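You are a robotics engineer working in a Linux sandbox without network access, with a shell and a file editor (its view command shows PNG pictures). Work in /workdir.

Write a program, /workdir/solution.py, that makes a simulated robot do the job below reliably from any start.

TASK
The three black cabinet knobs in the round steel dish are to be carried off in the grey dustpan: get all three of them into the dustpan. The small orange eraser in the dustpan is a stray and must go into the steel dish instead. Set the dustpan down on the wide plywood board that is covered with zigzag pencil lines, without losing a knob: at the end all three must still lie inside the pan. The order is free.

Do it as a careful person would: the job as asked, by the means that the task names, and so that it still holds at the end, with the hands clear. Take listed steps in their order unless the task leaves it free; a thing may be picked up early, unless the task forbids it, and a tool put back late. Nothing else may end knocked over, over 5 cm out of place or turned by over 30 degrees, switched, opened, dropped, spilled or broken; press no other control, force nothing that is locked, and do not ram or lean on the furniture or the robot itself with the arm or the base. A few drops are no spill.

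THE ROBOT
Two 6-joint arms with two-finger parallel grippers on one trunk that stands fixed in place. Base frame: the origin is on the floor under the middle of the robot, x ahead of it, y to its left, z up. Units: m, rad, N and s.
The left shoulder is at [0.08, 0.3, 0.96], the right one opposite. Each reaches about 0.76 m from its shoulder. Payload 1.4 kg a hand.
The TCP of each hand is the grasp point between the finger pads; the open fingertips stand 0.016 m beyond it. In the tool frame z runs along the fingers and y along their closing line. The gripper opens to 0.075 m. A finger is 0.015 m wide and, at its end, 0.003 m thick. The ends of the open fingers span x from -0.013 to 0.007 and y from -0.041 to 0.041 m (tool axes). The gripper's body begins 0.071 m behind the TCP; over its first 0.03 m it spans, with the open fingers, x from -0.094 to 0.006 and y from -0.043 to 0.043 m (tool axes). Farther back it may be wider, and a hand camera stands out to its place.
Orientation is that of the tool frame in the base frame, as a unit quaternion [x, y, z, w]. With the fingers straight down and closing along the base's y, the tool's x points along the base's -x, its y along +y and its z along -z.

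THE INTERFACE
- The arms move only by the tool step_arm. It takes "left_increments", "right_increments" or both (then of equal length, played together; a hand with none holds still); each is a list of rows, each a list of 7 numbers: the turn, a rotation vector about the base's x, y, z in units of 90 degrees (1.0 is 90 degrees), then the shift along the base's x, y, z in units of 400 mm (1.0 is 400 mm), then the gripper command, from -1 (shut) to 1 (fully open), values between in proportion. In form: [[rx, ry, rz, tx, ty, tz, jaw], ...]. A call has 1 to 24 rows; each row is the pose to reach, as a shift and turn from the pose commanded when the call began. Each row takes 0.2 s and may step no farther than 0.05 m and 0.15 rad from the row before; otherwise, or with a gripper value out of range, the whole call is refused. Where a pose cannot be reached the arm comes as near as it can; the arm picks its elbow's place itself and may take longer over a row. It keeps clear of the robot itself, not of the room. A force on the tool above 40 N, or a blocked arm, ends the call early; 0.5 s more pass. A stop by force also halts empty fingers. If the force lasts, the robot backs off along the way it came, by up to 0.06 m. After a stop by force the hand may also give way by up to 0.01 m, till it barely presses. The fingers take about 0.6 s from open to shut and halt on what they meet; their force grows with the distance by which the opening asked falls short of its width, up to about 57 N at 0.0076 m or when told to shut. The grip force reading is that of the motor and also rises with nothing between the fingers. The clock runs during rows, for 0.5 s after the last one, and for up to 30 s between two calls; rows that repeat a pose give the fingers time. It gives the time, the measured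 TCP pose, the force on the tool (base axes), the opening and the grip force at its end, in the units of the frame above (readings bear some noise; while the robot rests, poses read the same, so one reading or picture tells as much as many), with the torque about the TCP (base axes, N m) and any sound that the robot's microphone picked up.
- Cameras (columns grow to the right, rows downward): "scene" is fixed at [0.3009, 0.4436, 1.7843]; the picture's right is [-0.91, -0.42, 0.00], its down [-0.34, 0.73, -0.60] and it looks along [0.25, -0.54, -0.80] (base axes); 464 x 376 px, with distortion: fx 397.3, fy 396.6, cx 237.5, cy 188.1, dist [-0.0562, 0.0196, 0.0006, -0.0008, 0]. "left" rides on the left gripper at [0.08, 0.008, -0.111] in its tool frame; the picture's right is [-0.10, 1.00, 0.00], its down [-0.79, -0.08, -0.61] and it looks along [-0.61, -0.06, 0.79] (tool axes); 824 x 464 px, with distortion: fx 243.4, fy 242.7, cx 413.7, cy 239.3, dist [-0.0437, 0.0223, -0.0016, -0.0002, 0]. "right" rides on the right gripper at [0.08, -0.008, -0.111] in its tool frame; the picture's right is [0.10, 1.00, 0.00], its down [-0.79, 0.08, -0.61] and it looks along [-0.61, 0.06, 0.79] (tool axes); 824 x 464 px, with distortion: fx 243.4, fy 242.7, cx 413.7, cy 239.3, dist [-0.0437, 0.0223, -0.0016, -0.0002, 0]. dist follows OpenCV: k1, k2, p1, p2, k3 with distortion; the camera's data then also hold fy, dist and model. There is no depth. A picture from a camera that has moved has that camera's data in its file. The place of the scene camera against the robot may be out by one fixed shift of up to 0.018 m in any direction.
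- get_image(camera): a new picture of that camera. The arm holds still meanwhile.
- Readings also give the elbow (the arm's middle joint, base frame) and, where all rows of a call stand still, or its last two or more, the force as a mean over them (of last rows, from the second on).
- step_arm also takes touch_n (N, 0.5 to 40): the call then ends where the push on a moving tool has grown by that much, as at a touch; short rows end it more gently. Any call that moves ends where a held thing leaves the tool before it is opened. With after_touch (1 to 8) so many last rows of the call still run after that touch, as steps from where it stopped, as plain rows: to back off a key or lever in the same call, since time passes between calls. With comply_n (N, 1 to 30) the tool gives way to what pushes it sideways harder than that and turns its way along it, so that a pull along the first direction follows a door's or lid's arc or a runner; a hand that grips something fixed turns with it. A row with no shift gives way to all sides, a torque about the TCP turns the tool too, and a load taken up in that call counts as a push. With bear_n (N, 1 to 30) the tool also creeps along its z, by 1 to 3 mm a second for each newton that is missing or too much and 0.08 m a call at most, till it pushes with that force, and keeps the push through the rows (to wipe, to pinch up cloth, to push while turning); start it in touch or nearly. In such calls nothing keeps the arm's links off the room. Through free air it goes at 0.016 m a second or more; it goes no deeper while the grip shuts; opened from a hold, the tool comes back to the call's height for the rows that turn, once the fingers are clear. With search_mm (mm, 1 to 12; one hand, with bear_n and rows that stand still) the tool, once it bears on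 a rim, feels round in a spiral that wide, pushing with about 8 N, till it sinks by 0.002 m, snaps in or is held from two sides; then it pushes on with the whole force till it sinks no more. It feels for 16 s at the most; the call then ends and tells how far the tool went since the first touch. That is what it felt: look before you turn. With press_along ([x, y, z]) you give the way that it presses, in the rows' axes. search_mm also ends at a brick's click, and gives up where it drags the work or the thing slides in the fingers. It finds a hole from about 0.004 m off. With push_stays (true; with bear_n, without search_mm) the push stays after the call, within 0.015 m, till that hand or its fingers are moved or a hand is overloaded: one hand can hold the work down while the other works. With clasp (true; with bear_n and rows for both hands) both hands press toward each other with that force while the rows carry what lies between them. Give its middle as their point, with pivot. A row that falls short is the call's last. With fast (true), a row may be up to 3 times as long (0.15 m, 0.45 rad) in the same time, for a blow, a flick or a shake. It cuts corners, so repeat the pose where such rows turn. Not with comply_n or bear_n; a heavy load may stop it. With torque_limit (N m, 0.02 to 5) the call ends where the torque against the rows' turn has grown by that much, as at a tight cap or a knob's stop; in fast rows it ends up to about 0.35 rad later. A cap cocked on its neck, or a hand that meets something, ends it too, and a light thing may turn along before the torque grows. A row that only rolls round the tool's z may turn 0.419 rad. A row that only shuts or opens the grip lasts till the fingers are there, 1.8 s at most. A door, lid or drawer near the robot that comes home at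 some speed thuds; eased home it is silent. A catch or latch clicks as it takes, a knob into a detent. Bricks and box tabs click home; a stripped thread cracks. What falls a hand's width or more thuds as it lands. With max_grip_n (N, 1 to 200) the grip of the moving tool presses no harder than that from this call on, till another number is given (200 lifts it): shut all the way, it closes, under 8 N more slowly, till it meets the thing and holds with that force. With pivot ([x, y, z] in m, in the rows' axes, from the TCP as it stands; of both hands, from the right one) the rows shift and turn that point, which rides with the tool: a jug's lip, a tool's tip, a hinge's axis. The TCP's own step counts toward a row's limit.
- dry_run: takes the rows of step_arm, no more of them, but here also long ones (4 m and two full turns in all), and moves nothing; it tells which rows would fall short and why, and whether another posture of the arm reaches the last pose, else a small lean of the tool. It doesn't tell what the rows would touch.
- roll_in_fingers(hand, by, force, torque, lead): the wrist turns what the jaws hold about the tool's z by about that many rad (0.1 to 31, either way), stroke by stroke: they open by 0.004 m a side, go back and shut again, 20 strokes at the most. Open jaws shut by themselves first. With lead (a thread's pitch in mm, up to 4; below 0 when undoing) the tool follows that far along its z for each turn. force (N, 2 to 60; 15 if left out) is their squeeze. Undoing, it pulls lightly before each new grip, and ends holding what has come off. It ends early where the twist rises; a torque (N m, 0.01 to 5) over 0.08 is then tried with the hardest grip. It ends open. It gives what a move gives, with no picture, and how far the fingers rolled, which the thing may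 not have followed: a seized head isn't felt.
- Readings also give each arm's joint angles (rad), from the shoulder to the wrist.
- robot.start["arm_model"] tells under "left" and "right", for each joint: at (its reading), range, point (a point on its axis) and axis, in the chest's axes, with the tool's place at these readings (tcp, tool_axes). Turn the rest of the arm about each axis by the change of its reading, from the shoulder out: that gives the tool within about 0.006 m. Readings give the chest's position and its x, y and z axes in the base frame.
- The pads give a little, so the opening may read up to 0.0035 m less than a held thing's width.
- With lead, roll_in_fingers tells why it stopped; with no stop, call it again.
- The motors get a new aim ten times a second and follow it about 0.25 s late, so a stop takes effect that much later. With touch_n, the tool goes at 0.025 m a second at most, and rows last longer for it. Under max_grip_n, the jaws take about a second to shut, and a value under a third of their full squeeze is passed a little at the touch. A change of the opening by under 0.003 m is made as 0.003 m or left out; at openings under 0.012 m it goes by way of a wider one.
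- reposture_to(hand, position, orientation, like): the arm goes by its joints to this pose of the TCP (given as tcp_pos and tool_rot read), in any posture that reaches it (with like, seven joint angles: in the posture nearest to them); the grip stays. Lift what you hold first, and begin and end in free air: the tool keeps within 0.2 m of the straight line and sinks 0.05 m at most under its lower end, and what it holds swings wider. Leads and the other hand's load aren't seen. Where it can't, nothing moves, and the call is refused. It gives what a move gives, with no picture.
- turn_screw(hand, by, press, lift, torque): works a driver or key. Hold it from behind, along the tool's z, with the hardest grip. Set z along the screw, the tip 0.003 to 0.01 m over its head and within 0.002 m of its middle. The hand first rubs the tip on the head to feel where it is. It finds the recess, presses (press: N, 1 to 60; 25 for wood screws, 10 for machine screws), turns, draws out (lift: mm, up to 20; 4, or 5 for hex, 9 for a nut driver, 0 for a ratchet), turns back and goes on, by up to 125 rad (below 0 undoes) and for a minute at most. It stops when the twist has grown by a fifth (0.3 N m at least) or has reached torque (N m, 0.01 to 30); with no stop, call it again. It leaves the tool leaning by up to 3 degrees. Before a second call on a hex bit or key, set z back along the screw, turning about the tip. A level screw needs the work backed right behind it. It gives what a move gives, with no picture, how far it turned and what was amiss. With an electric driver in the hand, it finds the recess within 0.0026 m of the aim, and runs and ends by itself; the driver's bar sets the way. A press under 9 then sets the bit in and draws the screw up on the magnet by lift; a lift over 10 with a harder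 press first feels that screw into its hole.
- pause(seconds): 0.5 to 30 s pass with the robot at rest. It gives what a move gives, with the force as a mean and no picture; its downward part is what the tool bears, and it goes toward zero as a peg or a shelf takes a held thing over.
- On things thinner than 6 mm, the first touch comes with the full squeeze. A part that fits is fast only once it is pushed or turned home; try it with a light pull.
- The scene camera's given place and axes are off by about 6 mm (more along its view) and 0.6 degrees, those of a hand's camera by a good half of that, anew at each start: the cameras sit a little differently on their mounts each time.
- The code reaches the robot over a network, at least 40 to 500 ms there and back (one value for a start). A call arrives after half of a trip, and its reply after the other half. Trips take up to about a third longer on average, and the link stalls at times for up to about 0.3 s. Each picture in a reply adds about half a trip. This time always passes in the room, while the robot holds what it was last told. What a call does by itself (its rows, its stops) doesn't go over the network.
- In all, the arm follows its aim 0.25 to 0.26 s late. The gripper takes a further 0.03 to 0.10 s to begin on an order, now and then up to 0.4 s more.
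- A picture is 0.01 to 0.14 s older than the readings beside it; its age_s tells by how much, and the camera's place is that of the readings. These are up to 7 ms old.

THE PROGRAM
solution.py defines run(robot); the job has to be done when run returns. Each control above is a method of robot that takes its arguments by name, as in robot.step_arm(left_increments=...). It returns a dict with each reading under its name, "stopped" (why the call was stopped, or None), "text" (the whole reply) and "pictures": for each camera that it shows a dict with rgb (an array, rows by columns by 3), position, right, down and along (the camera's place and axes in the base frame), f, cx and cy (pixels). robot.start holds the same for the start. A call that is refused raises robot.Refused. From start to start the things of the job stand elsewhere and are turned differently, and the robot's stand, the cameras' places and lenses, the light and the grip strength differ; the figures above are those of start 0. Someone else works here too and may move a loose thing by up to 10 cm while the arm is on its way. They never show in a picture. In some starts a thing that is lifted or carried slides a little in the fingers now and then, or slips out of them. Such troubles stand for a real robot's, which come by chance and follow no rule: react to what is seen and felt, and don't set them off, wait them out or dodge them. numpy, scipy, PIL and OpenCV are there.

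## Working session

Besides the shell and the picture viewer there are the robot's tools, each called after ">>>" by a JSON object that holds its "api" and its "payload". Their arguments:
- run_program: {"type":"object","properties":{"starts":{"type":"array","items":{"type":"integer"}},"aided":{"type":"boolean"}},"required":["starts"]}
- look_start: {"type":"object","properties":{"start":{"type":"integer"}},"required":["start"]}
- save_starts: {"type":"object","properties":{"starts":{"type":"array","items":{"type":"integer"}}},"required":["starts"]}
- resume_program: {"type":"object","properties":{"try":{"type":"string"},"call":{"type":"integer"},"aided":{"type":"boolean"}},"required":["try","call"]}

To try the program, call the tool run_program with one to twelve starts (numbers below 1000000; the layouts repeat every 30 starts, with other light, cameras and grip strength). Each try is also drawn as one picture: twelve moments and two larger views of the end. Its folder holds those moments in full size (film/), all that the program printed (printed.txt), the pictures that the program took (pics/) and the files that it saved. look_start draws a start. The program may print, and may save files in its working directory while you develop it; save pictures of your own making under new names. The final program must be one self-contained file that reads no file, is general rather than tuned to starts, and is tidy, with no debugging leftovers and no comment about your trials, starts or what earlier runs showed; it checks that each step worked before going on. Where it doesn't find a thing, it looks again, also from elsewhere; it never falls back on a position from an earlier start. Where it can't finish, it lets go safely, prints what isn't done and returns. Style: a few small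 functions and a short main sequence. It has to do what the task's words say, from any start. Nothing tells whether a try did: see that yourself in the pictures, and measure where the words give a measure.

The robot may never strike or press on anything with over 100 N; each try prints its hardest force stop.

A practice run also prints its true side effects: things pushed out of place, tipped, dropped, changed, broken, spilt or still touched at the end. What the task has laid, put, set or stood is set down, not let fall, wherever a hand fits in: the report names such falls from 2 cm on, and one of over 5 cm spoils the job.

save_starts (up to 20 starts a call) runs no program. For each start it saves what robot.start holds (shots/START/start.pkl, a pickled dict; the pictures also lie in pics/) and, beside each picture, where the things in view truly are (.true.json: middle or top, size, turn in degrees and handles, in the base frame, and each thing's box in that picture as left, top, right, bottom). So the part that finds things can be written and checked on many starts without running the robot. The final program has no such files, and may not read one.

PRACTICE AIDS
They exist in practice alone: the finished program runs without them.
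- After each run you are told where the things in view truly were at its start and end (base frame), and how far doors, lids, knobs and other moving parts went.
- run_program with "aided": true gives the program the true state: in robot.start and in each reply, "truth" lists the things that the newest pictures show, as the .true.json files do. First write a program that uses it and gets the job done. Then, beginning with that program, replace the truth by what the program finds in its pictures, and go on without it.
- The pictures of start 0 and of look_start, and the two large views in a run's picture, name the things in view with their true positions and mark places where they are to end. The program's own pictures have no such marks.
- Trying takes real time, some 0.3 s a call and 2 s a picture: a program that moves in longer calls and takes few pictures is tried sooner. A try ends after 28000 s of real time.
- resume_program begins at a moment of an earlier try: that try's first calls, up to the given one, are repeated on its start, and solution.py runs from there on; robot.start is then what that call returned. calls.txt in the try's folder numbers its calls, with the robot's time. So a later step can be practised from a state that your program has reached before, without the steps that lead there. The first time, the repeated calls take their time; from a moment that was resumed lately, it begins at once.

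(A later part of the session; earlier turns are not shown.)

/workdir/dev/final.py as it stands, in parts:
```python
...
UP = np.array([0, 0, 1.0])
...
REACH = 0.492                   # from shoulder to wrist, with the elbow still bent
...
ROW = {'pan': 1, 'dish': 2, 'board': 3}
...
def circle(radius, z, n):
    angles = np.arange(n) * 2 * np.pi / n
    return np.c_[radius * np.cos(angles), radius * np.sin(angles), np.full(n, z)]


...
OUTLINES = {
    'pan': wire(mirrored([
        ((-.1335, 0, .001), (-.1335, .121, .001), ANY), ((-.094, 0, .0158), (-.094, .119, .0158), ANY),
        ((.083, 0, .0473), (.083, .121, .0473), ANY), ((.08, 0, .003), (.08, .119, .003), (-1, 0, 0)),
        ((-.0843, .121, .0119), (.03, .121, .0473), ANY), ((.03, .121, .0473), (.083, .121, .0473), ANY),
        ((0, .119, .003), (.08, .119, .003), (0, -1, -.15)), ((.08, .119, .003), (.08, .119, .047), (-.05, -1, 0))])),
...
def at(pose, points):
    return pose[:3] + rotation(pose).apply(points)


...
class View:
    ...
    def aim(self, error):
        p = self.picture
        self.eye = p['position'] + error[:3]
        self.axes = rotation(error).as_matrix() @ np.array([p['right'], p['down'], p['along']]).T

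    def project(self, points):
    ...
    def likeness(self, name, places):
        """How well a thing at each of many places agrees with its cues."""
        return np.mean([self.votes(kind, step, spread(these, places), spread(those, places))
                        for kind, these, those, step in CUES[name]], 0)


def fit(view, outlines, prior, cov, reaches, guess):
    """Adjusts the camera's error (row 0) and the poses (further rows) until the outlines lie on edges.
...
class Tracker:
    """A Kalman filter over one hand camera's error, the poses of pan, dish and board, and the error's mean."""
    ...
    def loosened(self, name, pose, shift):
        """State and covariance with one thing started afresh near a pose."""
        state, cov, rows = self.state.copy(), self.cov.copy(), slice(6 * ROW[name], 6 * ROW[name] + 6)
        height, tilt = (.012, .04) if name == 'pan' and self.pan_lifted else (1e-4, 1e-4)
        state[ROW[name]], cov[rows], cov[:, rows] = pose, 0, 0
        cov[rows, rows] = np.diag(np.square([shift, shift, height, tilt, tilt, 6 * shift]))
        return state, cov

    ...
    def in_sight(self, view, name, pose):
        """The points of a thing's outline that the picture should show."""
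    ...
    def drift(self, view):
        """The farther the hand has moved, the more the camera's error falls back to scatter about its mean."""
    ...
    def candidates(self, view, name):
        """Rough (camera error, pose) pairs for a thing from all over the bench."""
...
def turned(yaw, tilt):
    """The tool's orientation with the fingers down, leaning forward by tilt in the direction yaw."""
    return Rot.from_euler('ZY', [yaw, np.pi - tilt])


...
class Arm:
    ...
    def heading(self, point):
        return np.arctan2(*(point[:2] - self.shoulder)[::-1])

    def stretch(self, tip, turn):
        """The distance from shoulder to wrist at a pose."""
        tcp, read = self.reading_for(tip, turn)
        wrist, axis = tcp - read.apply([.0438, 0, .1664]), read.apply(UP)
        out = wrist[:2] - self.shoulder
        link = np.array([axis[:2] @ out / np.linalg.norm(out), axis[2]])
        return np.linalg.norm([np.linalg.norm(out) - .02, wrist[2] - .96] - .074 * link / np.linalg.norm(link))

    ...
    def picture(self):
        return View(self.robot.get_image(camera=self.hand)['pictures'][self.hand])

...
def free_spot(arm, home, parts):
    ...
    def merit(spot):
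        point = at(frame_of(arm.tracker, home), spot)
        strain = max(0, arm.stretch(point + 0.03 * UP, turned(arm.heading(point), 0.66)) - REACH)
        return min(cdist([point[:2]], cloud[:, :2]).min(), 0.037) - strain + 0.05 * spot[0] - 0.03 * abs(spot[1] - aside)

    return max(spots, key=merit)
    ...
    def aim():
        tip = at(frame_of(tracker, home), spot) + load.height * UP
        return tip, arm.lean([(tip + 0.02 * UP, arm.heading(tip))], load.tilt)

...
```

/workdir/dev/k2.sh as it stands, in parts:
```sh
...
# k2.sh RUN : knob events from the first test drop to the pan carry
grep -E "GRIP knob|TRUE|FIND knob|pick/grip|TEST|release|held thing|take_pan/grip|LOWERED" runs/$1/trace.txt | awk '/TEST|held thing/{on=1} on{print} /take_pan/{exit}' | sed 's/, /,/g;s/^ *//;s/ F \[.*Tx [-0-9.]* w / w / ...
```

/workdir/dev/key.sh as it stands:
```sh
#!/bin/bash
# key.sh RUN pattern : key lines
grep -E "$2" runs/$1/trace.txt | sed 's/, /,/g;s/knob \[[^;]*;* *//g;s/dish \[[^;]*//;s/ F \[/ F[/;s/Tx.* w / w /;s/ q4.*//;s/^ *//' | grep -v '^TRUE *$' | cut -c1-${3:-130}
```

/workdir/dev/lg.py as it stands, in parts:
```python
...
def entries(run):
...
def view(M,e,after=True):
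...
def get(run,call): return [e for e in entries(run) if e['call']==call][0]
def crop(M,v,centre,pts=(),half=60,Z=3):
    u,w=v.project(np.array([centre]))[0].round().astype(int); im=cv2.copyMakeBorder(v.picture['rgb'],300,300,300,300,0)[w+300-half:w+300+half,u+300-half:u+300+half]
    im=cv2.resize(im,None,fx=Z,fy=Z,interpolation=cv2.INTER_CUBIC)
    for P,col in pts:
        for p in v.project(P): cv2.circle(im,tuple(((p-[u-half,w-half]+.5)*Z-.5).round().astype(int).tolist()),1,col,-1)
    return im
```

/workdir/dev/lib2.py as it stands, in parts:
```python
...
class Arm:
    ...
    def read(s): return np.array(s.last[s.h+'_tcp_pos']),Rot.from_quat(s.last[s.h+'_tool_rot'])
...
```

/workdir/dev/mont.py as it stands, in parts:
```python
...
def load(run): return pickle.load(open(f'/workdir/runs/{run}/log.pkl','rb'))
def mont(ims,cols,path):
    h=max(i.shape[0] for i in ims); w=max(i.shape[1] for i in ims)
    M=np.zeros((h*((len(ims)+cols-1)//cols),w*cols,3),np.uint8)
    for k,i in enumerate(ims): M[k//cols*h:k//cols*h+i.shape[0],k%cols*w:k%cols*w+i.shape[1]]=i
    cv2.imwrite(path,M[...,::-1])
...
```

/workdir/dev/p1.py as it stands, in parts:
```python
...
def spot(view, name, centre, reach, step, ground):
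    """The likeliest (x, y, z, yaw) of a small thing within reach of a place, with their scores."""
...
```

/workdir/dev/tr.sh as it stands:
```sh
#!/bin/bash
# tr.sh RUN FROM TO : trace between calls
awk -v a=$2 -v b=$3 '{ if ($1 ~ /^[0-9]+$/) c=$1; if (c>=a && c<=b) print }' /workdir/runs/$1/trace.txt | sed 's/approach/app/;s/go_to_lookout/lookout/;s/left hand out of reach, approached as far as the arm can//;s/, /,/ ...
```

```bash
cd /workdir; python - <<'E'
import re
s=open('dev/final.py').read()
old="""        strain = max(0, arm.stretch(point + 0.03 * UP, turned(arm.heading(point), 0.66)) - REACH)
        return min(cdist([point[:2]], cloud[:, :2]).min(), 0.037) - strain + 0.05 * spot[0] - 0.03 * abs(spot[1] - aside)
"""
new="""        room = min(cdist([point[:2]], cloud[:, :2]).min(), 0.037)
        strain = max(0, arm.stretch(point + 0.03 * UP, turned(arm.heading(point), 0.66)) - REACH)
        return room - strain + 0.05 * spot[0] - 0.03 * abs(spot[1] - aside)
"""
assert old in s
open('dev/final.py','w').write(s.replace(old,new))
E
cp dev/final.py dev/final_v7.py
for r in 0 1 2 3 5 6; do echo == $r; grep -E "put/(cross_gap|approach)" runs/021_start$r/trace.txt | sed 's/, /,/g' | awk '{printf "%s:%s ", ($4 ~ /cross/ ? "c" : "a"), $8} END {print ""}' | sed 's/\[//g;s/\]//g' | cut -c1-700; done
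```

```text
== 0
c:568,210,987 c:560,97,985 c:559,93,950 a:557,5,941 c:565,217,978 c:561,100,977 c:561,100,947 a:512,-12,940 a:513,-17,942 c:564,215,964 c:561,101,985 c:561,98,944 a:534,51,941 c:562,96,975 c:566,214,977 c:562,214,954 a:552,229,955 
== 1
c:566,168,982 c:569,49,984 c:566,51,942 a:570,6,944 a:570,-1,935 c:564,161,974 c:560,49,974 c:565,45,942 a:534,-59,944 a:535,-65,942 c:568,160,972 c:560,41,982 c:560,40,943 a:515,-14,938 a:510,-13,945 c:557,35,973 c:566,155,973 c:563,155,956 a:552,174,958 a:550,176,956 
== 2
c:563,221,975 c:556,105,975 c:558,102,947 a:544,-15,943 a:553,-11,944 c:566,226,971 c:561,111,972 c:565,108,944 a:576,56,941 c:571,224,978 c:557,116,986 c:563,112,941 a:530,39,942 c:564,111,976 c:565,226,977 c:567,226,957 a:552,245,953 
== 3
c:621,269,985 c:617,153,984 c:618,150,951 a:578,40,942 c:617,265,969 c:616,151,986 c:618,150,943 a:606,100,945 c:621,265,976 c:612,148,991 c:615,148,945 a:568,132,934 c:617,143,977 c:622,265,976 c:621,267,960 a:607,287,958 
== 5
c:613,270,979 c:610,147,985 c:609,147,948 a:572,38,948 a:569,31,947 c:616,264,987 c:606,151,982 c:610,149,949 a:595,72,946 a:598,70,945 c:613,270,975 c:610,152,990 c:606,152,942 a:573,115,928 c:609,145,978 c:612,268,974 c:613,269,958 a:603,288,955 
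== 6
c:570,265,984 c:566,150,987 c:566,148,939 a:583,35,951 a:590,33,946 c:569,267,975 c:570,149,979 c:568,149,941 a:601,91,951 c:574,268,971 c:569,153,982 c:565,152,947 a:542,35,948 a:540,36,945 c:566,147,974 c:569,265,972 c:571,265,959 a:558,280,958 a:557,284,957 
```

```bash
cd /workdir; dev/key.sh 021_start5 "GRIP|pick/grip|held thing|release|SEARCH|put_back|LOWERED" 140 | head -50; dev/key.sh 021_start2 "SEARCH" 140
```

```text
SEARCH pan True pan [605,78,900] y-1 t0
SEARCH dish True 
GRIP 
LOWERED [1,0,4]
20 26s l pick/grip d [0,0,0] at [592,311,923] [-31,31] F[1,0,7]  w 0.0296
LOWERED [2,-1,2]
38 46s l put/release/grip d [0,0,0] at [577,28,914] [-27,37] F[5,-2,4]  w 0.0445
GRIP 
LOWERED [2,0,3]
54 67s l pick/grip d [0,0,0] at [590,266,922] [31,30] F[1,0,6]  w 0.0296
LOWERED [1,-1,0]
73 89s l put/release/grip d [0,0,0] at [608,68,912] [-23,41] F[-2,0,-1]  w 0.0445
GRIP 
LOWERED [-1,1,-2]
85 107s l pick/grip d [0,0,0] at [633,291,922] [-1,36] F[-2,0,-1]  w 0.0
86 108s l pick/release/grip d [0,0,0] at [633,291,922] [-1,36] F[-1,0,0]  w 0.0339
GRIP 
LOWERED [0,-1,1]
101 129s l pick/grip d [0,0,0] at [649,291,920] [8,39] F[0,0,3]  w 0.0285
102 131s l pick/rise d [0,0,52] at [638,291,926] [8,36] F[0,0,1]  w 0.0
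GRIP 
LOWERED [2,0,2]
118 153s l pick/grip d [0,0,0] at [657,298,920] [9,41] F[-3,1,2]  w 0.0296
LOWERED [4,-1,2]
138 177s l put/release/grip d [0,0,0] at [581,112,912] [-19,42] F[2,-2,4]  w 0.0449
GRIP eraser [638,151,903] slant 0.15 [0,0,7] open 41 cost 0.3
LOWERED [4,-1,1]
152 196s l pick/grip d [0,0,0] at [643,147,912] [-6,41] F[1,0,1]  w 0.0211
LOWERED [5,0,1]
169 215s l put/release/grip d [0,0,0] at [609,286,922] [-1,42] F[4,0,3]  w 0.0359
SEARCH pan True pan [617,75,900] y-1 t0
SEARCH board True board [646,-219,900] y94 t0 pan [616,76,900] y-1 t0
LOWERED [0,0,-2]
LOWERED [2,0,-2]
215 272s r carry_pan/release/grip d [0,0,0] at [614,-328,941] [-17,52] F[-2,0,0]  w 0.0335
SEARCH pan True pan [560,35,900] y0 t0
SEARCH dish True 
SEARCH pan True pan [551,44,900] y4 t0
SEARCH board False pan [551,44,900] y4 t0
SEARCH board False pan [562,31,900] y1 t0
SEARCH board True board [590,-335,900] y88 t0 pan [566,32,900] y0 t0
```

```bash
cd /workdir; dev/tr.sh 021_start5 74 104 230 | sed 's/ F \[/ F[/;s/Tx [-0-9.]* //;s/ q4.*//'
```

```text
74 90s l survey/lookout/rise d [0,0,59] at [599,71,944] [-23,42] F[6,-3,0] w 0.0445
75 91s l survey/lookout/rise d [8,-4,27] at [611,68,993] [-23,46] F[8,-5,4] w 0.0445
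76 94s l survey/lookout d [-169,150,98] at [440,218,1077] [-8,23] F[-1,0,-2] w 0.0745
77    LOOK [{'D': (0.89,43),'P': (0.9,158)}] err [-1,0,0] [9,6,4] dish [617,286,900] y4 t0 pan [605,79,900] y-1 t0 1.5s
      TRUE knob [611,70,916] y-52 t0
      FIND knob  -> [640,288,914] y0 t60 0.71; [574,29,903] y0 t0 0.70; [608,69,903] y0 t0 0.69;
      FIND eraser  -> [639,148,903] y-13 t0 0.96;
      GRIP knob [640,288,914] slant 0.00 [0,0,9] open 47 cost 0.0
78 98s l pick/app/travel d [167,72,-96] at [604,289,991] [-1,37] F[-6,-1,-2] w 0.0476
79    LOOK [{'D': (0.95,48),'P': (0.86,103)}] err [1,-1,-4] [-1,7,5] dish [614,289,900] y7 t0 pan [605,81,900] y0 t0 1.7s
      FIND knob [640,288] -> [636,289,914] y0 t0 0.70;
80 100s l pick/app d [24,2,-30] at [631,288,959] [-1,37] F[-14,0,-5] w 0.0476
81    LOOK [{'D': (0.95,46),'P': (0.85,93)}] err [2,-1,-4] [-2,7,6] dish [614,289,900] y5 t0 pan [605,82,900] y0 t0 1.5s
      FIND knob [640,288] -> [634,290,914] y0 t0 0.70;
82 102s l pick/reached/lower d [3,2,-23] at [637,290,942] [-1,38] F[2,0,3] w 0.0476
83 103s l pick/reached/lower d [-3,0,-12] at [633,291,921] [-1,36] F[-6,0,-1] w 0.0476
      LOWERED [-1,1,-2]
85 107s l pick/grip d [0,0,0] at [633,291,922] [-1,36] F[-2,0,-1] w 0.0
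86 108s l pick/release/grip d [0,0,0] at [633,291,922] [-1,36] F[-1,0,0] w 0.0339
87 109s l pick/rise d [0,0,50] at [634,292,970] [-1,38] F[-3,0,-2] w 0.0339
88 112s l survey/lookout d [-192,-71,121] at [443,221,1090] [-8,24] F[1,0,-2] w 0.0749
89    LOOK [{'D': (0.88,45),'P': (0.91,166)}] err [0,1,-1] [6,7,10] dish [616,286,900] y5 t0 pan [607,79,900] y0 t0 1.6s
      TRUE knob [657,291,926] y10 t0
      FIND knob  -> [610,69,903] y0 t0 0.71; [575,28,903] y0 t0 0.71; [656,289,914] y0 t0 0.63;
      FIND eraser  -> [640,148,903] y-11 t0 0.96;
      GRIP knob [656,289,914] slant 0.15 [0,0,5] open 44 cost 0.2
90 116s l pick/app/travel d [186,61,-113] at [624,281,988] [7,41] F[-12,0,-4] w 0.0441
91    LOOK [{'D': (0.95,48),'P': (0.84,77)}] err [1,-1,-1] [3,11,10] dish [615,289,900] y5 t0 pan [607,82,900] y0 t0 2.8s
      FIND knob [656,289] -> [653,292,914] y0 t0 0.70;
92 118s l pick/app d [23,11,-33] at [647,294,950] [9,40] F[-12,0,-4] w 0.0441
93    LOOK [{'D': (0.94,45),'P': (0.8,60)}] err [2,-1,-3] [-1,8,10] dish [614,290,900] y8 t0 pan [607,83,900] y0 t0 2.6s
      FIND knob [656,289] -> [650,291,914] y0 t0 0.70;
94 121s l pick/reached/lower d [2,-3,-19] at [654,291,934] [8,40] F[-5,1,0] w 0.0441
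95 122s l pick/reached/lower d [-4,0,-9] at [651,291,922] [8,39] F[-8,0,-2] w 0.0441
96 123s l pick/reached/lower d [-2,0,-4] at [653,291,922] [8,40] F[12,0,4] w 0.0441
97 124s l pick/reached/lower d [-3,0,-4] at [653,291,921] [8,40] F[6,0,4] w 0.0441
98 125s l pick/reached/lower d [-3,0,-4] at [653,292,921] [8,40] F[11,-1,4] w 0.0441
99 126s l pick/reached/lower d [-3,-2,-4] at [650,290,920] [8,39] F[-12,2,-2] w 0.0441
      LOWERED [0,-1,1]
101 129s l pick/grip d [0,0,0] at [649,291,920] [8,39] F[0,0,3] w 0.0285
102 131s l pick/rise d [0,0,52] at [638,291,926] [8,36] F[0,0,1] w 0.0
103 132s l survey/lookout/rise d [-1,0,46] at [638,290,960] [8,39] F[2,1,-3] w 0.0
104 133s l survey/lookout/rise d [0,1,11] at [639,291,977] [8,40] F[11,-1,3] w 0.0
```

```bash
cd /workdir; grep -n "SEARCH board" -B3 runs/021_start2/trace.txt | cut -c1-220; ls runs/021_start2/pics | tail -32 | tr '\n' ' '
```

```text
170-131 139s r survey/go_to_lookout d [-4, 2, -7] at [441, -200, 1084] [8, 23] F [-4, 0, -5] Tx 0.02 w 0.0751 q4 0.92  
171-132    LOOK [] err [0, 0, 0] [0, 0, 0]  1.3s
172-      SEARCH pan True pan [551, 44, 900] y4 t0
173:      SEARCH board False pan [551, 44, 900] y4 t0
174-133 143s r survey/go_to_lookout d [10, -160, 7] at [447, -359, 1096] [-1, 25] F [-7, 2, -6] Tx -0.01 w 0.0751 q4 0.97  
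175-134    LOOK [{'P': (0.9, 139)}] err [1, 2, 3] [25, 10, -25] pan [562, 31, 900] y1 t0 1.6s
176:      SEARCH board False pan [562, 31, 900] y1 t0
177-135 147s r survey/go_to_lookout d [20, 257, -40] at [473, -100, 1062] [19, 25] F [-5, -2, -4] Tx 0.05 w 0.0751 q4 0.67  
178-136    LOOK [{'P': (0.92, 170)}] err [-1, -2, 2] [11, 21, -32] pan [566, 31, 900] y0 t0 1.8s
179:      SEARCH board True board [590, -335, 900] y88 t0 pan [566, 32, 900] y0 t0
155_right.json 155_right.png 157_right.json 157_right.png 160_right.json 160_right.png 162_right.json 162_right.png 164_right.json 164_right.png 167_right.json 167_right.png 174_right.json 174_right.png 176_right.json 176_right.png 179_right.json 179_right.png 181_right.json 181_right.png 183_right.json 183_right.png 185_right.json 185_right.png 188_right.json 188_right.png 199_right.json 199_right.png 205_right.json 205_right.png 207_right.json 207_right.png 
```

```bash
cd /workdir; grep TRUE runs/021_start5/trace.txt | head -20 | cut -c1-200; ls runs/021_start5/pics | tr '\n' ' ' | sed 's/[0-9]*_[a-z]*.json//g' | cut -c1-900; cat dev/mont.py; cat dev/zoom.py; grep -h "board" runs/021_start2/trace.txt | grep TRUE | head -3
```

```text
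      TRUE knob [590, 315, 926] y0 t0; knob [590, 265, 926] y0 t0; knob [640, 290, 926] y0 t0; pan [648, 80, 932] y-180 t0; eraser [650, 150, 909] y0 t0; dish [615, 290, 921] y0 t0; board [643, -218, 
      TRUE knob [588, 312, 974] y1 t4
      TRUE knob [569, 44, 950] y5 t5
      TRUE knob [568, 36, 948] y4 t6
      TRUE knob [578, 30, 916] y4 t1
      TRUE knob [577, 29, 916] y4 t0; pan [647, 79, 932] y180 t0; eraser [650, 149, 909] y0 t0
      TRUE knob [589, 269, 975] y2 t3
      TRUE knob [594, 75, 949] y-53 t7
      TRUE knob [599, 71, 950] y-53 t8
      TRUE knob [610, 70, 918] y-52 t6
      TRUE knob [611, 70, 916] y-52 t0
      TRUE knob [657, 291, 926] y10 t0
      TRUE knob [661, 296, 926] y15 t0
      TRUE knob [662, 299, 973] y17 t1
      TRUE knob [576, 115, 932] y-12 t3
      TRUE knob [583, 109, 916] y-12 t0
      TRUE knob [577, 28, 916] y4 t0; knob [611, 69, 916] y-52 t0; knob [583, 108, 916] y-12 t0; pan [646, 78, 932] y-180 t0; eraser [649, 148, 909] y0 t0
      TRUE pan [647, 78, 932] y-180 t0; eraser [650, 148, 909] y0 t0
      TRUE eraser [651, 146, 973] y-7 t2
      TRUE eraser [610, 287, 952] y-2 t2
 000_left.png  000_right.png  000_scene.png  003_left.png  007_right.png  009_left.png  012_left.png  014_left.png  022_left.png  027_left.png  033_left.png  036_left.png  044_left.png  050_left.png  053_left.png  055_left.png  063_left.png  069_left.png  075_left.png  078_left.png  086_left.png  092_left.png  095_left.png  097_left.png  101_left.png  107_left.png  110_left.png  112_left.png  120_left.png  128_left.png  130_left.png  132_left.png  140_left.png  146_left.png  152_left.png  163_left.png  169_left.png  171_left.png  173_left.png  179_left.png  183_left.png  189_left.png  198_left.png  203_left.png  207_right.png  209_right.png  211_right.png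  216_right.png  222_right.png  224_right.png  227_right.png  229_right.png  231_right.png  233_right.png  235_right.png  248_right.png  254_right.png  256_right.png 
import pickle,glob,sys,numpy as np,cv2
def load(run): return pickle.load(open(f'/workdir/runs/{run}/log.pkl','rb'))
def mont(ims,cols,path):
    h=max(i.shape[0] for i in ims); w=max(i.shape[1] for i in ims)
    M=np.zeros((h*((len(ims)+cols-1)//cols),w*cols,3),np.uint8)
    for k,i in enumerate(ims): M[k//cols*h:k//cols*h+i.shape[0],k%cols*w:k%cols*w+i.shape[1]]=i
    cv2.imwrite(path,M[...,::-1])
if __name__=='__main__':
    tags=sys.argv[1].split(','); ims=[]
    for run in sys.argv[2:]:
        L=load(run)
        for t in tags:
            t,_,n=t.partition(':')
            P=[e for e in L if e['kind']=='pic' and e['tag']==t and e['cam']!='scene']
            im=P[int(n or 0)]['pic']['rgb'][:300,150:680].copy()
            cv2.putText(im,run[4:]+' '+t,(5,290),0,.5,(255,255,0)); ims.append(im)
    mont(ims,len(tags),'/workdir/dev/z.png')
import sys,pickle,numpy as np
from PIL import Image, ImageDraw
def zoom(rgb,box,sc,grid=20):
    im=Image.fromarray(rgb).crop(box); im=im.resize((int(im.width*sc),int(im.height*sc)),Image.BICUBIC); d=ImageDraw.Draw(im)
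    if grid:
      for x in range((box[0]//grid+1)*grid,box[2],grid):
        for y in range((box[1]//grid+1)*grid,box[3],grid):
            u,v=(x+.5-box[0])*sc,(y+.5-box[1])*sc; d.point([(u,v),(u+1,v),(u-1,v),(u,v+1),(u,v-1)],fill=(0,0,255))
        d.text(((x+.5-box[0])*sc-8,0),str(x),fill=(0,0,255))
      for y in range((box[1]//grid+1)*grid,box[3],grid): d.text((0,(y+.5-box[1])*sc-5),str(y),fill=(0,0,255))
    return im
      TRUE knob [540, 265, 926] y0 t0; knob [540, 215, 926] y0 t0; knob [590, 240, 926] y0 t0; pan [598, 30, 932] y-180 t0; eraser [600, 100, 909] y0 t0; dish [565, 240, 921] y0 t0; board [579, -333, 909] y88 t0
```

```bash
cd /workdir; cat dev/ev2.py; cat dev/lg.py; cat dev/t22.py; python dev/ev2.py 021
```

```text
# compact events per run: python dev/ev2.py 011
import sys,glob,re,numpy as np
for d in sorted(glob.glob('/workdir/runs/%s_start*'%sys.argv[1]),key=lambda d:int(d.split('start')[1])):
    try: L=open(d+'/trace.txt').read().split('\n')
    except FileNotFoundError: continue
    ev=[];c=0;pans=[];last=""
    for i,l in enumerate(L):
        m=re.match(r'(\d+) ',l)
        if m: c=int(m.group(1)); 
        if m and ' at [' in l: last=l
        if '-> None' in l and '[' in l.split('->')[0]: ev.append('%d:refind-%s'%(c,l.split()[1][0]))
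        if 'LOOK' in l and '!' in l: ev.append('%d:lost-%s'%(c,re.findall(r'(\w+)!',l)[0]))
        if 'pick/grip' in l or 'take_pan/grip' in l: ev.append('w%s'%re.findall(r' w (\S+)',l)[0][3:])
        if 'LOWERED' in l:
            v=eval(l.split('LOWERED')[1])
            if abs(v[2])>5 or np.hypot(*v[:2])>5: ev.append('%d:low%s'%(c,str(v).replace(' ','')))
        if m and ' at [' in l and re.search(r' (put|pick|carry_pan)/(?!grip|release)',l) and float(re.findall(r' w (\S+)',l)[0])<.001: ev.append('%d:EMPTY(%s)'%(c,l.split()[3]))
        if 'TRUE' in l and 'carry_pan' in last and 'lower' not in last: pans+=[(int(z)-932,int(t)) for z,t in re.findall(r'pan \[\d+, -?\d+, (\d+)\] y-?\d+ t(\d+)',l)]
    qs=[float(x) for l in L if 'LOOK' in l for x in re.findall(r'\((0\.\d+),',l)]
    print(d.split('start')[1],'q',min(qs),'panz',[p[0] for p in pans][:7],'t',max([p[1] for p in pans]+[0]),' '.join(ev))
# helpers for runs made with wrap.py
import pickle,glob,sys,json,numpy as np,cv2
sys.path.insert(0,'/workdir/dev')
from scipy.spatial.transform import Rotation as Rot
from mont import mont
NAMES={'dustpan':'pan','steel parts dish':'dish','penciled shelf panel':'board','cabinet knob':'knob','eraser':'eraser'}
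def entries(run):
    L=pickle.load(open(f'/workdir/runs/{run}/log2.pkl','rb'))
    files=[f for f in sorted(glob.glob(f'/workdir/runs/{run}/pics/*.png')) if not f.split('/')[-1].startswith('000')]
    T={}
    assert len(files)==len(L),(len(files),len(L))
    for e,f in zip(L,files):
        e['file']=f; cur={}
        for t in e['truth'] or []:
            if t['name'] in NAMES and 'centre' in t: cur.setdefault(NAMES[t['name']],[]).append(t)
        T.update(cur); e['T']=dict(T); e['cur']=cur; e['run']=run
    return L
def rgb(e): return cv2.imread(e['file'])[...,::-1].copy()
def view(M,e,after=True):
    p=dict(e['pic'],rgb=rgb(e)); v=M.View(p); h=e['hand']; r=e['reply']
    tcp=np.array(r[h+'_tcp_pos']); read=Rot.from_quat(r[h+'_tool_rot'])
    for side in (1,-1): v.hide(tcp+read.apply(M.finger(r[h+'_grip_width'],side)[:,0]+e['shift']))
    if e['load'] and e['load']!='pan': v.hide(tcp+read.apply(M.TIP+e['shift']+M.grid([-.026,.026],[-.018,.018],[-.02,.024])))
    t=M.Tracker(); t.__dict__.update(pickle.loads(e['before']))
    if after and 'after' in e: t.state=e['after'].copy(); v.aim(t.state[0])
    if len(t.state)==4: t.state=np.r_[t.state,t.state[:1]]
    return v,t
def get(run,call): return [e for e in entries(run) if e['call']==call][0]
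def crop(M,v,centre,pts=(),half=60,Z=3):
    u,w=v.project(np.array([centre]))[0].round().astype(int); im=cv2.copyMakeBorder(v.picture['rgb'],300,300,300,300,0)[w+300-half:w+300+half,u+300-half:u+300+half]
    im=cv2.resize(im,None,fx=Z,fy=Z,interpolation=cv2.INTER_CUBIC)
    for P,col in pts:
        for p in v.project(P): cv2.circle(im,tuple(((p-[u-half,w-half]+.5)*Z-.5).round().astype(int).tolist()),1,col,-1)
    return im
# knob/eraser detection offline on logged looks. usage: t22.py runs...
from lg import *
import final as M, sys, time
def true_rel(e,t,name):
    "true part positions moved into the tracker's frame (by the nearest container)"
    out=[]
    for k in e['T'].get(name,[]):
        c=np.array(k['centre']); best=None
        for n in ('dish','pan'):
            if n not in t.known or n not in e['T']: continue
            q=e['T'][n][0]; p=np.array(q['centre'])
            if n=='pan': a=np.radians(q['yaw']-180); p=p-.038*np.array([np.cos(a),np.sin(a),0])
            d=np.hypot(*(c-p)[:2])-(.07 if n=='dish' else .125)
            if best is None or d<best[0]: best=(d,c+np.r_[(t[n][:3]-p)[:2],0])
        if best: out.append((best[1],k['tilt']))
    return out
def cases(runs):
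    for run in runs:
        for e in entries(run):
            if 'after' not in e or not e['cur']: continue
            if e['tag'].startswith(('survey','pick/approach')): yield e
if __name__=='__main__':
    S=[];R=[]
    for e in cases(sys.argv[1:]):
        v,t=view(M,e)
        if e['tag'].startswith('survey'): t.known|={'pan','dish'} if e['hand']=='left' else {'pan'}
        if not t['pan'][0]: continue
        v.screen(t.walls()); tr=true_rel(e,t,'knob')
        if e['tag'].startswith('survey'):
            t0=time.time(); P=t.parts(v,'knob',(.65,v.eye[1]),(.18,.32)); dt=time.time()-t0; used=set()
            for c,tilt in tr:
                m=[p for p in P if np.hypot(*(p.place[:2]-c[:2]))<.014]
                if m: used.add(id(m[0])); S.append([*(m[0].place[:2]-c[:2])*1e3,m[0].score]); 
                if m and (m[0].score<.7 or (tilt>20)!=(m[0].place[4]>.3)): print(' low',e['run'],e['call'],c.round(3),tilt,m[0].place.round(3),round(float(m[0].score),2))
                if not m and not e['load']: print(' MISS',e['run'],e['call'],e['hand'],c.round(3),tilt)
            for p in P:
                if id(p) not in used: print(' FALSE',e['run'],e['call'],p.place.round(3),round(float(p.score),2))
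        else:
            tcp=np.array(e['reply'][e['hand']+'_tcp_pos']); c,tilt=min(tr,key=lambda q:np.hypot(*(q[0]-tcp)[:2]))
            if np.hypot(*(c-tcp)[:2])>.045: continue
            p=t.refind(v,M.Part('knob',np.r_[c[:2]+.002,.9,0,0],1))
            if p: R.append([*(p.place[:2]-c[:2])*1e3,p.score])
            if not p or p.score<.65 or (tilt>20)!=(p.place[4]>.3): print(' refind',e['run'],e['call'],c.round(3),tilt,p and (p.place.round(3),round(float(p.score),2)))
    for A in (S,R): A=np.array(A); print(len(A),A.mean(0).round(2),A.std(0).round(2),A.min(0).round(2),A.max(0).round(2))
    print('dt',dt)
0 q 0.8 panz [40, 50, 44, 44, 44, 52, 41] t 3 w295 w298 w298 w21 w028
1 q 0.78 panz [42, 31, 45, 44, 55, 46, 44] t 3 w296 w296 w296 w211 w027
2 q 0.79 panz [41, 45, 46, 45, 47, 46, 56] t 4 w297 w297 w297 w211 w027
3 q 0.82 panz [36, 52, 45, 43, 45, 42, 45] t 6 w298 w296 w298 w211 w027
5 q 0.74 panz [44, 45, 47, 42, 46, 45, 44] t 2 w296 w296 w w285 102:EMPTY(pick/rise) w296 w211 w027
6 q 0.83 panz [42, 49, 45, 45, 43, 53, 45] t 3 w296 w296 86:low[3,1,6] w299 w213 158:low[0,-1,-7] w026
```

```bash
cd /workdir/dev; export OMP_NUM_THREADS=1 OPENBLAS_NUM_THREADS=1; cat > t33.py <<'E'
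from lg import *
import final as M
run=sys.argv[1]; ims=[]
for call in map(int,sys.argv[2:]):
    e=get(run,call); v,t=view(M,e)
    pts=[(M.at(t[n],M.OUTLINES[n][:,0]),(0,255,0)) for n in t.known]
    ks=[np.array(k['centre']) for k in e['T']['knob']]
    c=np.array([.64,.29,.92])
    ims.append(crop(M,v,c,pts+[(np.array(ks),(255,0,0))],half=90,Z=2.5))
mont(ims,len(ims),'z.png')
E
python t33.py 021_start5 79 81 84 93
```

```text
(no output)
```

View /workdir/dev/z.png

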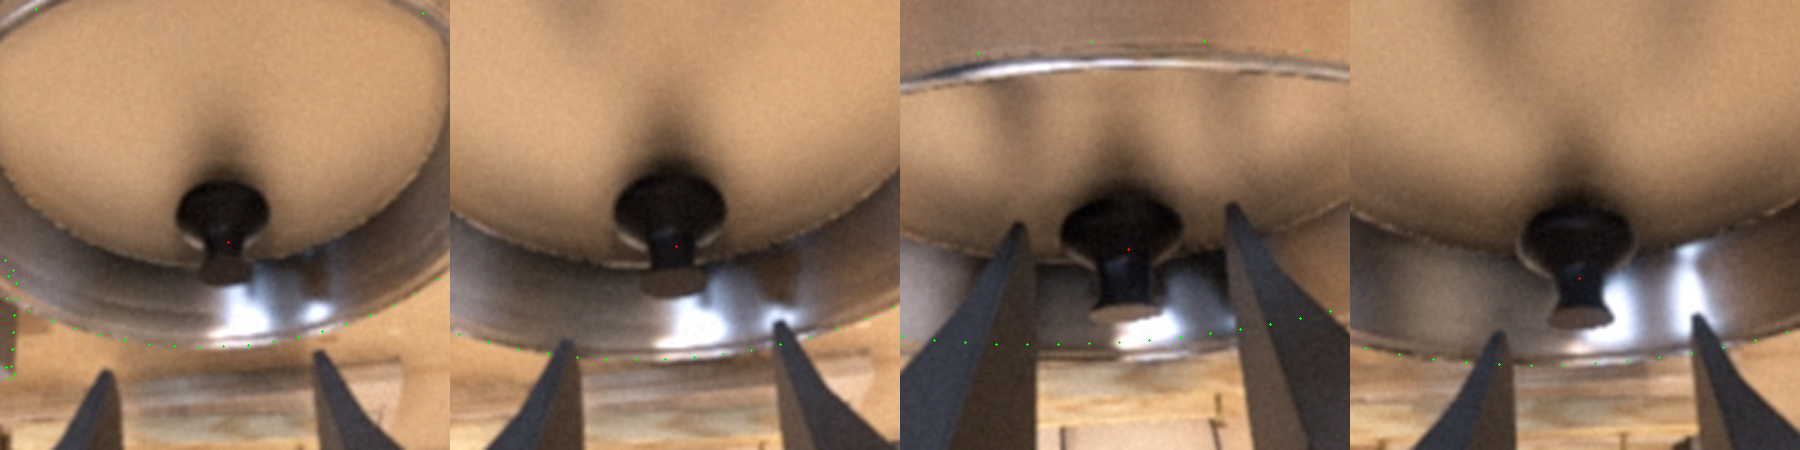

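```bash
cd /workdir/dev; export OMP_NUM_THREADS=1 OPENBLAS_NUM_THREADS=1; cat > t34.py <<'E'
from lg import *
import final as M
run=sys.argv[1]; ims=[]
for call in map(int,sys.argv[2:]):
    e=get(run,call); v,t=view(M,e); t.known={'pan'}
    b=e['T']['board'][0]; print(b['centre'],b['yaw'])
    res=[]
    for error,pose in t.candidates(v,'board'):
        state,cov=t.loosened('board',pose,.05); v.aim(error)
        o=t.in_sight(v,'board',pose)
        if len(o)<.25*len(M.OUTLINES['board']): res.append((0,0,len(o),pose[[0,1,5]].round(3),None)); continue
        state,cov,q=M.fit(v,{3:o},state,cov,[.02,.015,.01,.006,.004,.002,.002],np.r_[[error],state[1:]])
        lk=v.likeness('board',state[None,3,[0,1,2,5]])[0]
        res.append((round(q[3],2),round(lk,2),len(o),pose[[0,1,5]].round(3),state))
    res.sort(key=lambda r:-(r[0]+r[1]/2))
    for r in res[:5]: print(r[:4],r[4][3,[0,1,5]].round(3),r[4][0].round(3))
    st=res[0][4]; v.aim(st[0]); im=v.picture['rgb'][:330].copy()
    for p in v.project(M.at(st[3],t.in_sight(v,'board',st[3])[:,0])): cv2.circle(im,tuple(p.round().astype(int).tolist()),1,(0,255,0),-1)
    ims.append(im)
mont(ims,2,'z.png')
E
python t34.py 021_start2 132 134 136
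```

```text
[0.579, -0.333, 0.909] 88.0
(np.float64(0.78), np.float32(0.72), 105, array([ 0.592, -0.335,  1.564])) [ 0.593 -0.322  1.601] [ 0.001  0.     0.002  0.026  0.036 -0.008]
(np.float64(0.78), np.float32(0.71), 105, array([ 0.6  , -0.319,  1.56 ])) [ 0.594 -0.32   1.604] [ 0.001  0.     0.003  0.027  0.036 -0.004]
(np.float64(0.78), np.float32(0.71), 105, array([ 0.597, -0.317,  1.607])) [ 0.594 -0.319  1.606] [ 0.001  0.     0.002  0.027  0.036 -0.002]
(np.float64(0.74), np.float32(0.39), 44, array([0.561, 0.063, 1.742])) [0.577 0.065 1.621] [0.    0.    0.002 0.018 0.021 0.004]
(np.float64(0.64), np.float32(0.35), 50, array([0.564, 0.065, 1.69 ])) [0.576 0.064 1.566] [0.    0.    0.002 0.02  0.032 0.003]
[0.579, -0.333, 0.909] 88.0
(np.float64(0.78), np.float32(0.78), 109, array([ 0.588, -0.338,  1.56 ])) [ 0.589 -0.336  1.559] [ 0.001  0.002  0.002  0.047  0.017 -0.045]
(np.float64(0.78), np.float32(0.78), 109, array([ 0.591, -0.332,  1.506])) [ 0.589 -0.336  1.559] [ 0.002  0.002  0.002  0.047  0.017 -0.045]
(np.float64(0.78), np.float32(0.78), 109, array([ 0.598, -0.353,  1.622])) [ 0.59  -0.337  1.557] [ 0.002  0.002  0.002  0.047  0.017 -0.047]
(np.float64(0.56), np.float32(0.67), 80, array([ 0.72 , -0.025,  1.392])) [ 0.718 -0.03   1.485] [ 0.002  0.002  0.003  0.043  0.017 -0.045]
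(np.float64(0.55), np.float32(0.67), 79, array([ 0.72 , -0.026,  1.43 ])) [ 0.717 -0.03   1.483] [ 0.002  0.002  0.003  0.044  0.017 -0.045]
[0.579, -0.333, 0.909] 88.0
(np.float64(0.89), np.float32(0.51), 80, array([ 0.588, -0.33 ,  1.56 ])) [ 0.589 -0.334  1.55 ] [-0.001 -0.002  0.001  0.022  0.037 -0.054]
(np.float64(0.89), np.float32(0.51), 77, array([ 0.588, -0.342,  1.594])) [ 0.589 -0.335  1.549] [-0.001 -0.002  0.001  0.022  0.038 -0.054]
(np.float64(0.89), np.float32(0.51), 83, array([ 0.582, -0.314,  1.545])) [ 0.589 -0.334  1.551] [-0.001 -0.001  0.001  0.022  0.037 -0.053]
(np.float64(0.58), np.float32(0.38), 42, array([ 0.711, -0.01 ,  1.558])) [ 0.72  -0.036  1.527] [-0.001 -0.001  0.002  0.021  0.037 -0.05 ]
(np.float64(0.62), np.float32(0.29), 42, array([0.572, 0.055, 1.547])) [0.554 0.059 1.419] [-0.    -0.002  0.001  0.021  0.037 -0.053]
```

View /workdir/dev/z.png

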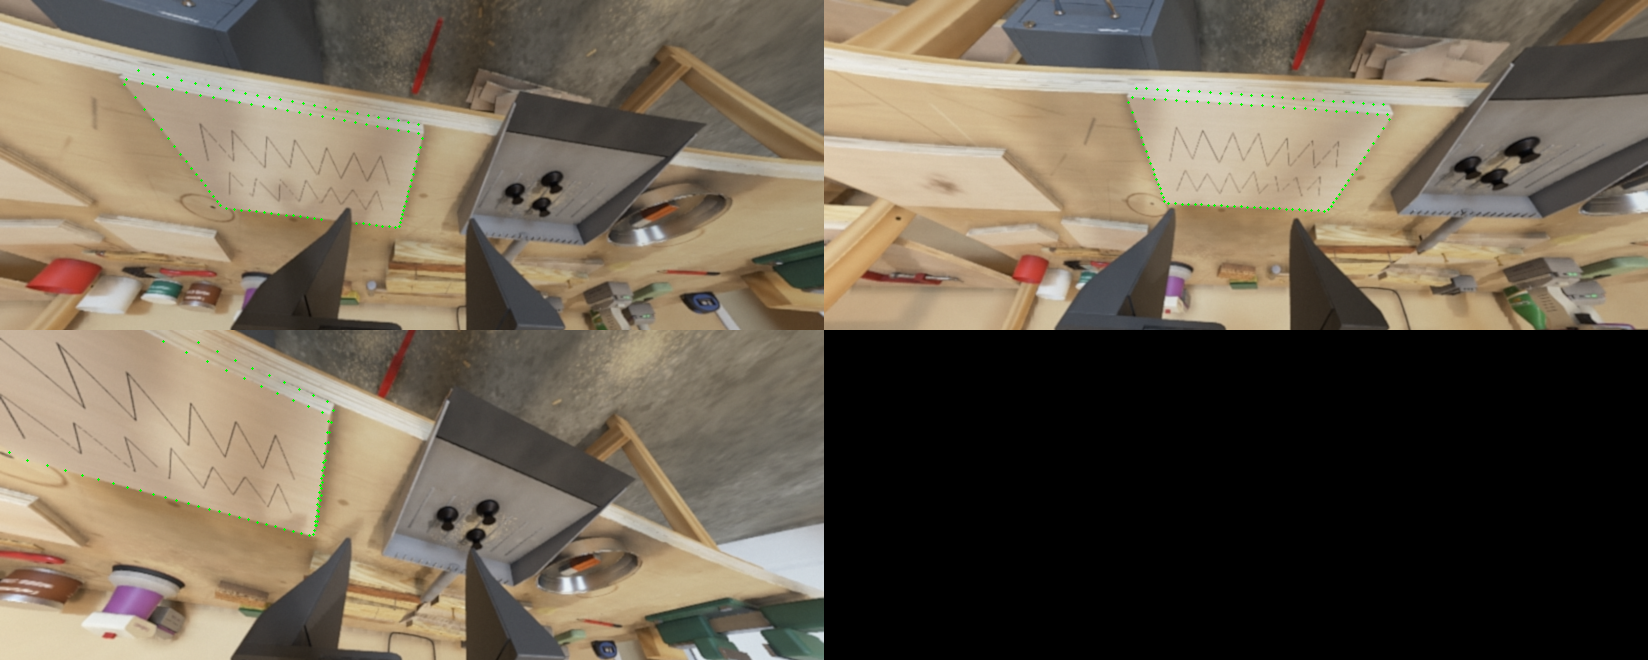

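```bash
cd /workdir/dev; export OMP_NUM_THREADS=1 OPENBLAS_NUM_THREADS=1; ls -d ../runs/*/log2.pkl | sed 's/.*runs\///;s/_start.*//' | uniq -c | tr '\n' ' '; cat > t35.py <<'E'
# all search candidates on the logged survey looks
from lg import *
import final as M
def truth(e,name):
    q=e['T'][name][0]; p=np.array(q['centre'][:2])
    if name=='pan': a=np.radians(q['yaw']-180); p=p-.038*np.array([np.cos(a),np.sin(a)])
    return p
out=[]
for run in sys.argv[2:]:
    try: L=entries(run)
    except Exception as x: continue
    done=set()
    for e in L:
        if not e['tag'].startswith('survey') or 'after' not in e or not e['cur']: continue
        v,t=view(M,e,after=False)
        if not hasattr(t,'pan_lifted') or t.state.shape!=(5,6) or t.pan_lifted: continue
        key=(e['hand'],tuple(np.round(v.picture['position'][1:2],1)))
        if key in done: continue
        done.add(key)
        t=M.Tracker(); t.drift(v)
        for name in (['pan','board'] if e['hand']=='right' else ['pan','dish']):
            if name not in e['T']: continue
            row=M.ROW[name]; best=None
            for error,pose in t.candidates(v,name):
                state,cov=t.loosened(name,pose,.05); v.aim(error); o=t.in_sight(v,name,pose)
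                if len(o)<.25*len(M.OUTLINES[name]): continue
                state,cov,q=M.fit(v,{row:o},state,cov,[.02,.015,.01,.006,.004,.002,.002],np.r_[[error],state[1:]])
                lk=v.likeness(name,state[None,row,[0,1,2,5]])[0]
                d=np.hypot(*(state[row,:2]-truth(e,name)))
                out.append((run,e['call'],e['hand'],name,float(q[row]),float(lk),len(o)/len(M.OUTLINES[name]),float(d)))
                if best is None or q[row]+lk/2>best[0]: best=q[row]+lk/2,state,cov
            if best: t.state,t.cov=best[1:]; t.known.add(name)
            v.aim(t.state[0])
pickle.dump(out,open(sys.argv[1],'wb'))
E
R=($(ls -d ../runs/0{09,10,11,12,13,14,15,16,17,18,19,20,21}_start* 2>/dev/null | sed 's/.*runs\///')); echo ${#R[@]}; h=$((${#R[@]}/2)); (timeout 560 python t35.py a.pkl ${R[@]:0:$h} & timeout 560 python t35.py b.pkl ${R[@]:$h} ; wait); ls -la a.pkl b.pkl
```

```text
      3 007      12 008       4 009       6 010      12 011       6 012       5 013       4 014      12 015       8 016       6 017       4 018       6 019       8 020       6 021 87
-rw-r--r-- 1 agent agent 130306 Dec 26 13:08 a.pkl
-rw-r--r-- 1 agent agent 169602 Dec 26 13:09 b.pkl
```

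```bash
cd /workdir/dev; cat > t36.py <<'E'
import pickle,numpy as np,collections,sys
D=sum([pickle.load(open(f,'rb')) for f in sys.argv[1:]],[])
for name in ('pan','dish','board'):
    G=collections.defaultdict(list)
    for r in D:
        if r[3]==name: G[r[:3]].append(r[4:])
    T=[];F=[]
    for k,v in G.items():
        good=[x for x in v if x[3]<.035]; bad=[x for x in v if x[3]>.06]
        T.append((*(max(good,key=lambda x:x[0]+x[1]/2) if good else (0,0,0,0)),k))
        F+=[(*x,k) for x in bad]
    print(name,len(G))
    f=lambda x:'%.2f/%.2f/%.2f'%x[:3]+' '+x[4][0]+':%d'%x[4][1]
    print('  worst true q',[f(x) for x in sorted(T,key=lambda x:x[0])[:5]])
    print('  worst true s',[f(x) for x in sorted(T,key=lambda x:x[0]+x[1]/2)[:5]])
    print('  best false q',[f(x) for x in sorted(F,key=lambda x:-x[0])[:5]])
    print('  best false s',[f(x) for x in sorted(F,key=lambda x:-x[0]-x[1]/2)[:6]])
E
python t36.py a.pkl b.pkl
```

```text
pan 191
  worst true q ['0.00/0.00/0.00 010_start18:327', '0.00/0.00/0.00 010_start18:434', '0.58/0.63/0.74 021_start2:134', '0.87/0.49/0.59 020_start11:150', '0.88/0.86/0.91 015_start119:8']
  worst true s ['0.00/0.00/0.00 010_start18:327', '0.00/0.00/0.00 010_start18:434', '0.58/0.63/0.74 021_start2:134', '0.87/0.49/0.59 020_start11:150', '0.89/0.68/0.79 017_start26:36']
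  best false q ['0.80/0.71/0.88 021_start3:148', '0.75/0.76/0.83 015_start114:8', '0.75/0.74/0.78 016_start24:8', '0.75/0.74/0.86 016_start24:8', '0.73/0.77/0.85 010_start15:85']
  best false s ['0.80/0.71/0.88 021_start3:148', '0.75/0.76/0.83 015_start114:8', '0.75/0.74/0.78 016_start24:8', '0.75/0.74/0.86 016_start24:8', '0.72/0.78/0.84 010_start15:85', '0.73/0.77/0.85 010_start15:85']
dish 117
  worst true q ['0.79/0.73/1.00 010_start15:83', '0.81/0.54/0.90 010_start15:85', '0.85/0.60/1.00 018_start21:40', '0.85/0.56/1.00 011_start104:8', '0.86/0.49/1.00 010_start20:153']
  worst true s ['0.81/0.54/0.90 010_start15:85', '0.86/0.48/1.00 017_start26:151', '0.86/0.49/1.00 010_start20:153', '0.89/0.43/1.00 010_start20:155', '0.87/0.48/0.92 018_start21:42']
  best false q ['0.78/0.43/0.69 010_start20:151', '0.73/0.45/0.83 010_start18:108', '0.73/0.44/0.85 019_start6:67', '0.71/0.44/0.65 017_start26:34', '0.70/0.30/0.81 010_start15:83']
  best false s ['0.78/0.43/0.69 010_start20:151', '0.73/0.45/0.83 010_start18:108', '0.73/0.44/0.85 019_start6:67', '0.69/0.50/1.00 010_start18:108', '0.71/0.44/0.65 017_start26:34', '0.65/0.48/1.00 020_start6:67']
board 74
  worst true q ['0.62/0.70/0.65 021_start2:134', '0.78/0.71/0.62 021_start2:132', '0.78/0.63/0.63 019_start2:178', '0.80/0.71/0.63 015_start122:163', '0.82/0.67/0.74 015_start121:138']
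  worst true s ['0.62/0.70/0.65 021_start2:134', '0.78/0.63/0.63 019_start2:178', '0.78/0.71/0.62 021_start2:132', '0.90/0.51/0.45 021_start2:136', '0.82/0.67/0.74 015_start121:138']
  best false q ['0.85/0.36/0.26 021_start6:151', '0.80/0.38/0.35 015_start119:150', '0.79/0.28/0.33 016_start29:142', '0.78/0.35/0.26 016_start29:142', '0.78/0.47/0.29 019_start1:181']
  best false s ['0.85/0.36/0.26 021_start6:151', '0.76/0.53/0.29 019_start6:169', '0.76/0.54/0.26 021_start6:151', '0.75/0.54/0.27 020_start16:185', '0.78/0.47/0.29 019_start1:181', '0.74/0.51/0.38 015_start118:144']
```

```bash
cd /workdir; for p in 011 015 021; do python dev/ev2.py $p | grep -E "lost|refind" | cut -c1-220; done
```

```text
109 q 0.83 panz [38, 47, 51, 49, 55, 54, 52] t 3 w296 w296 85:refind-k w296 w207 w027
```

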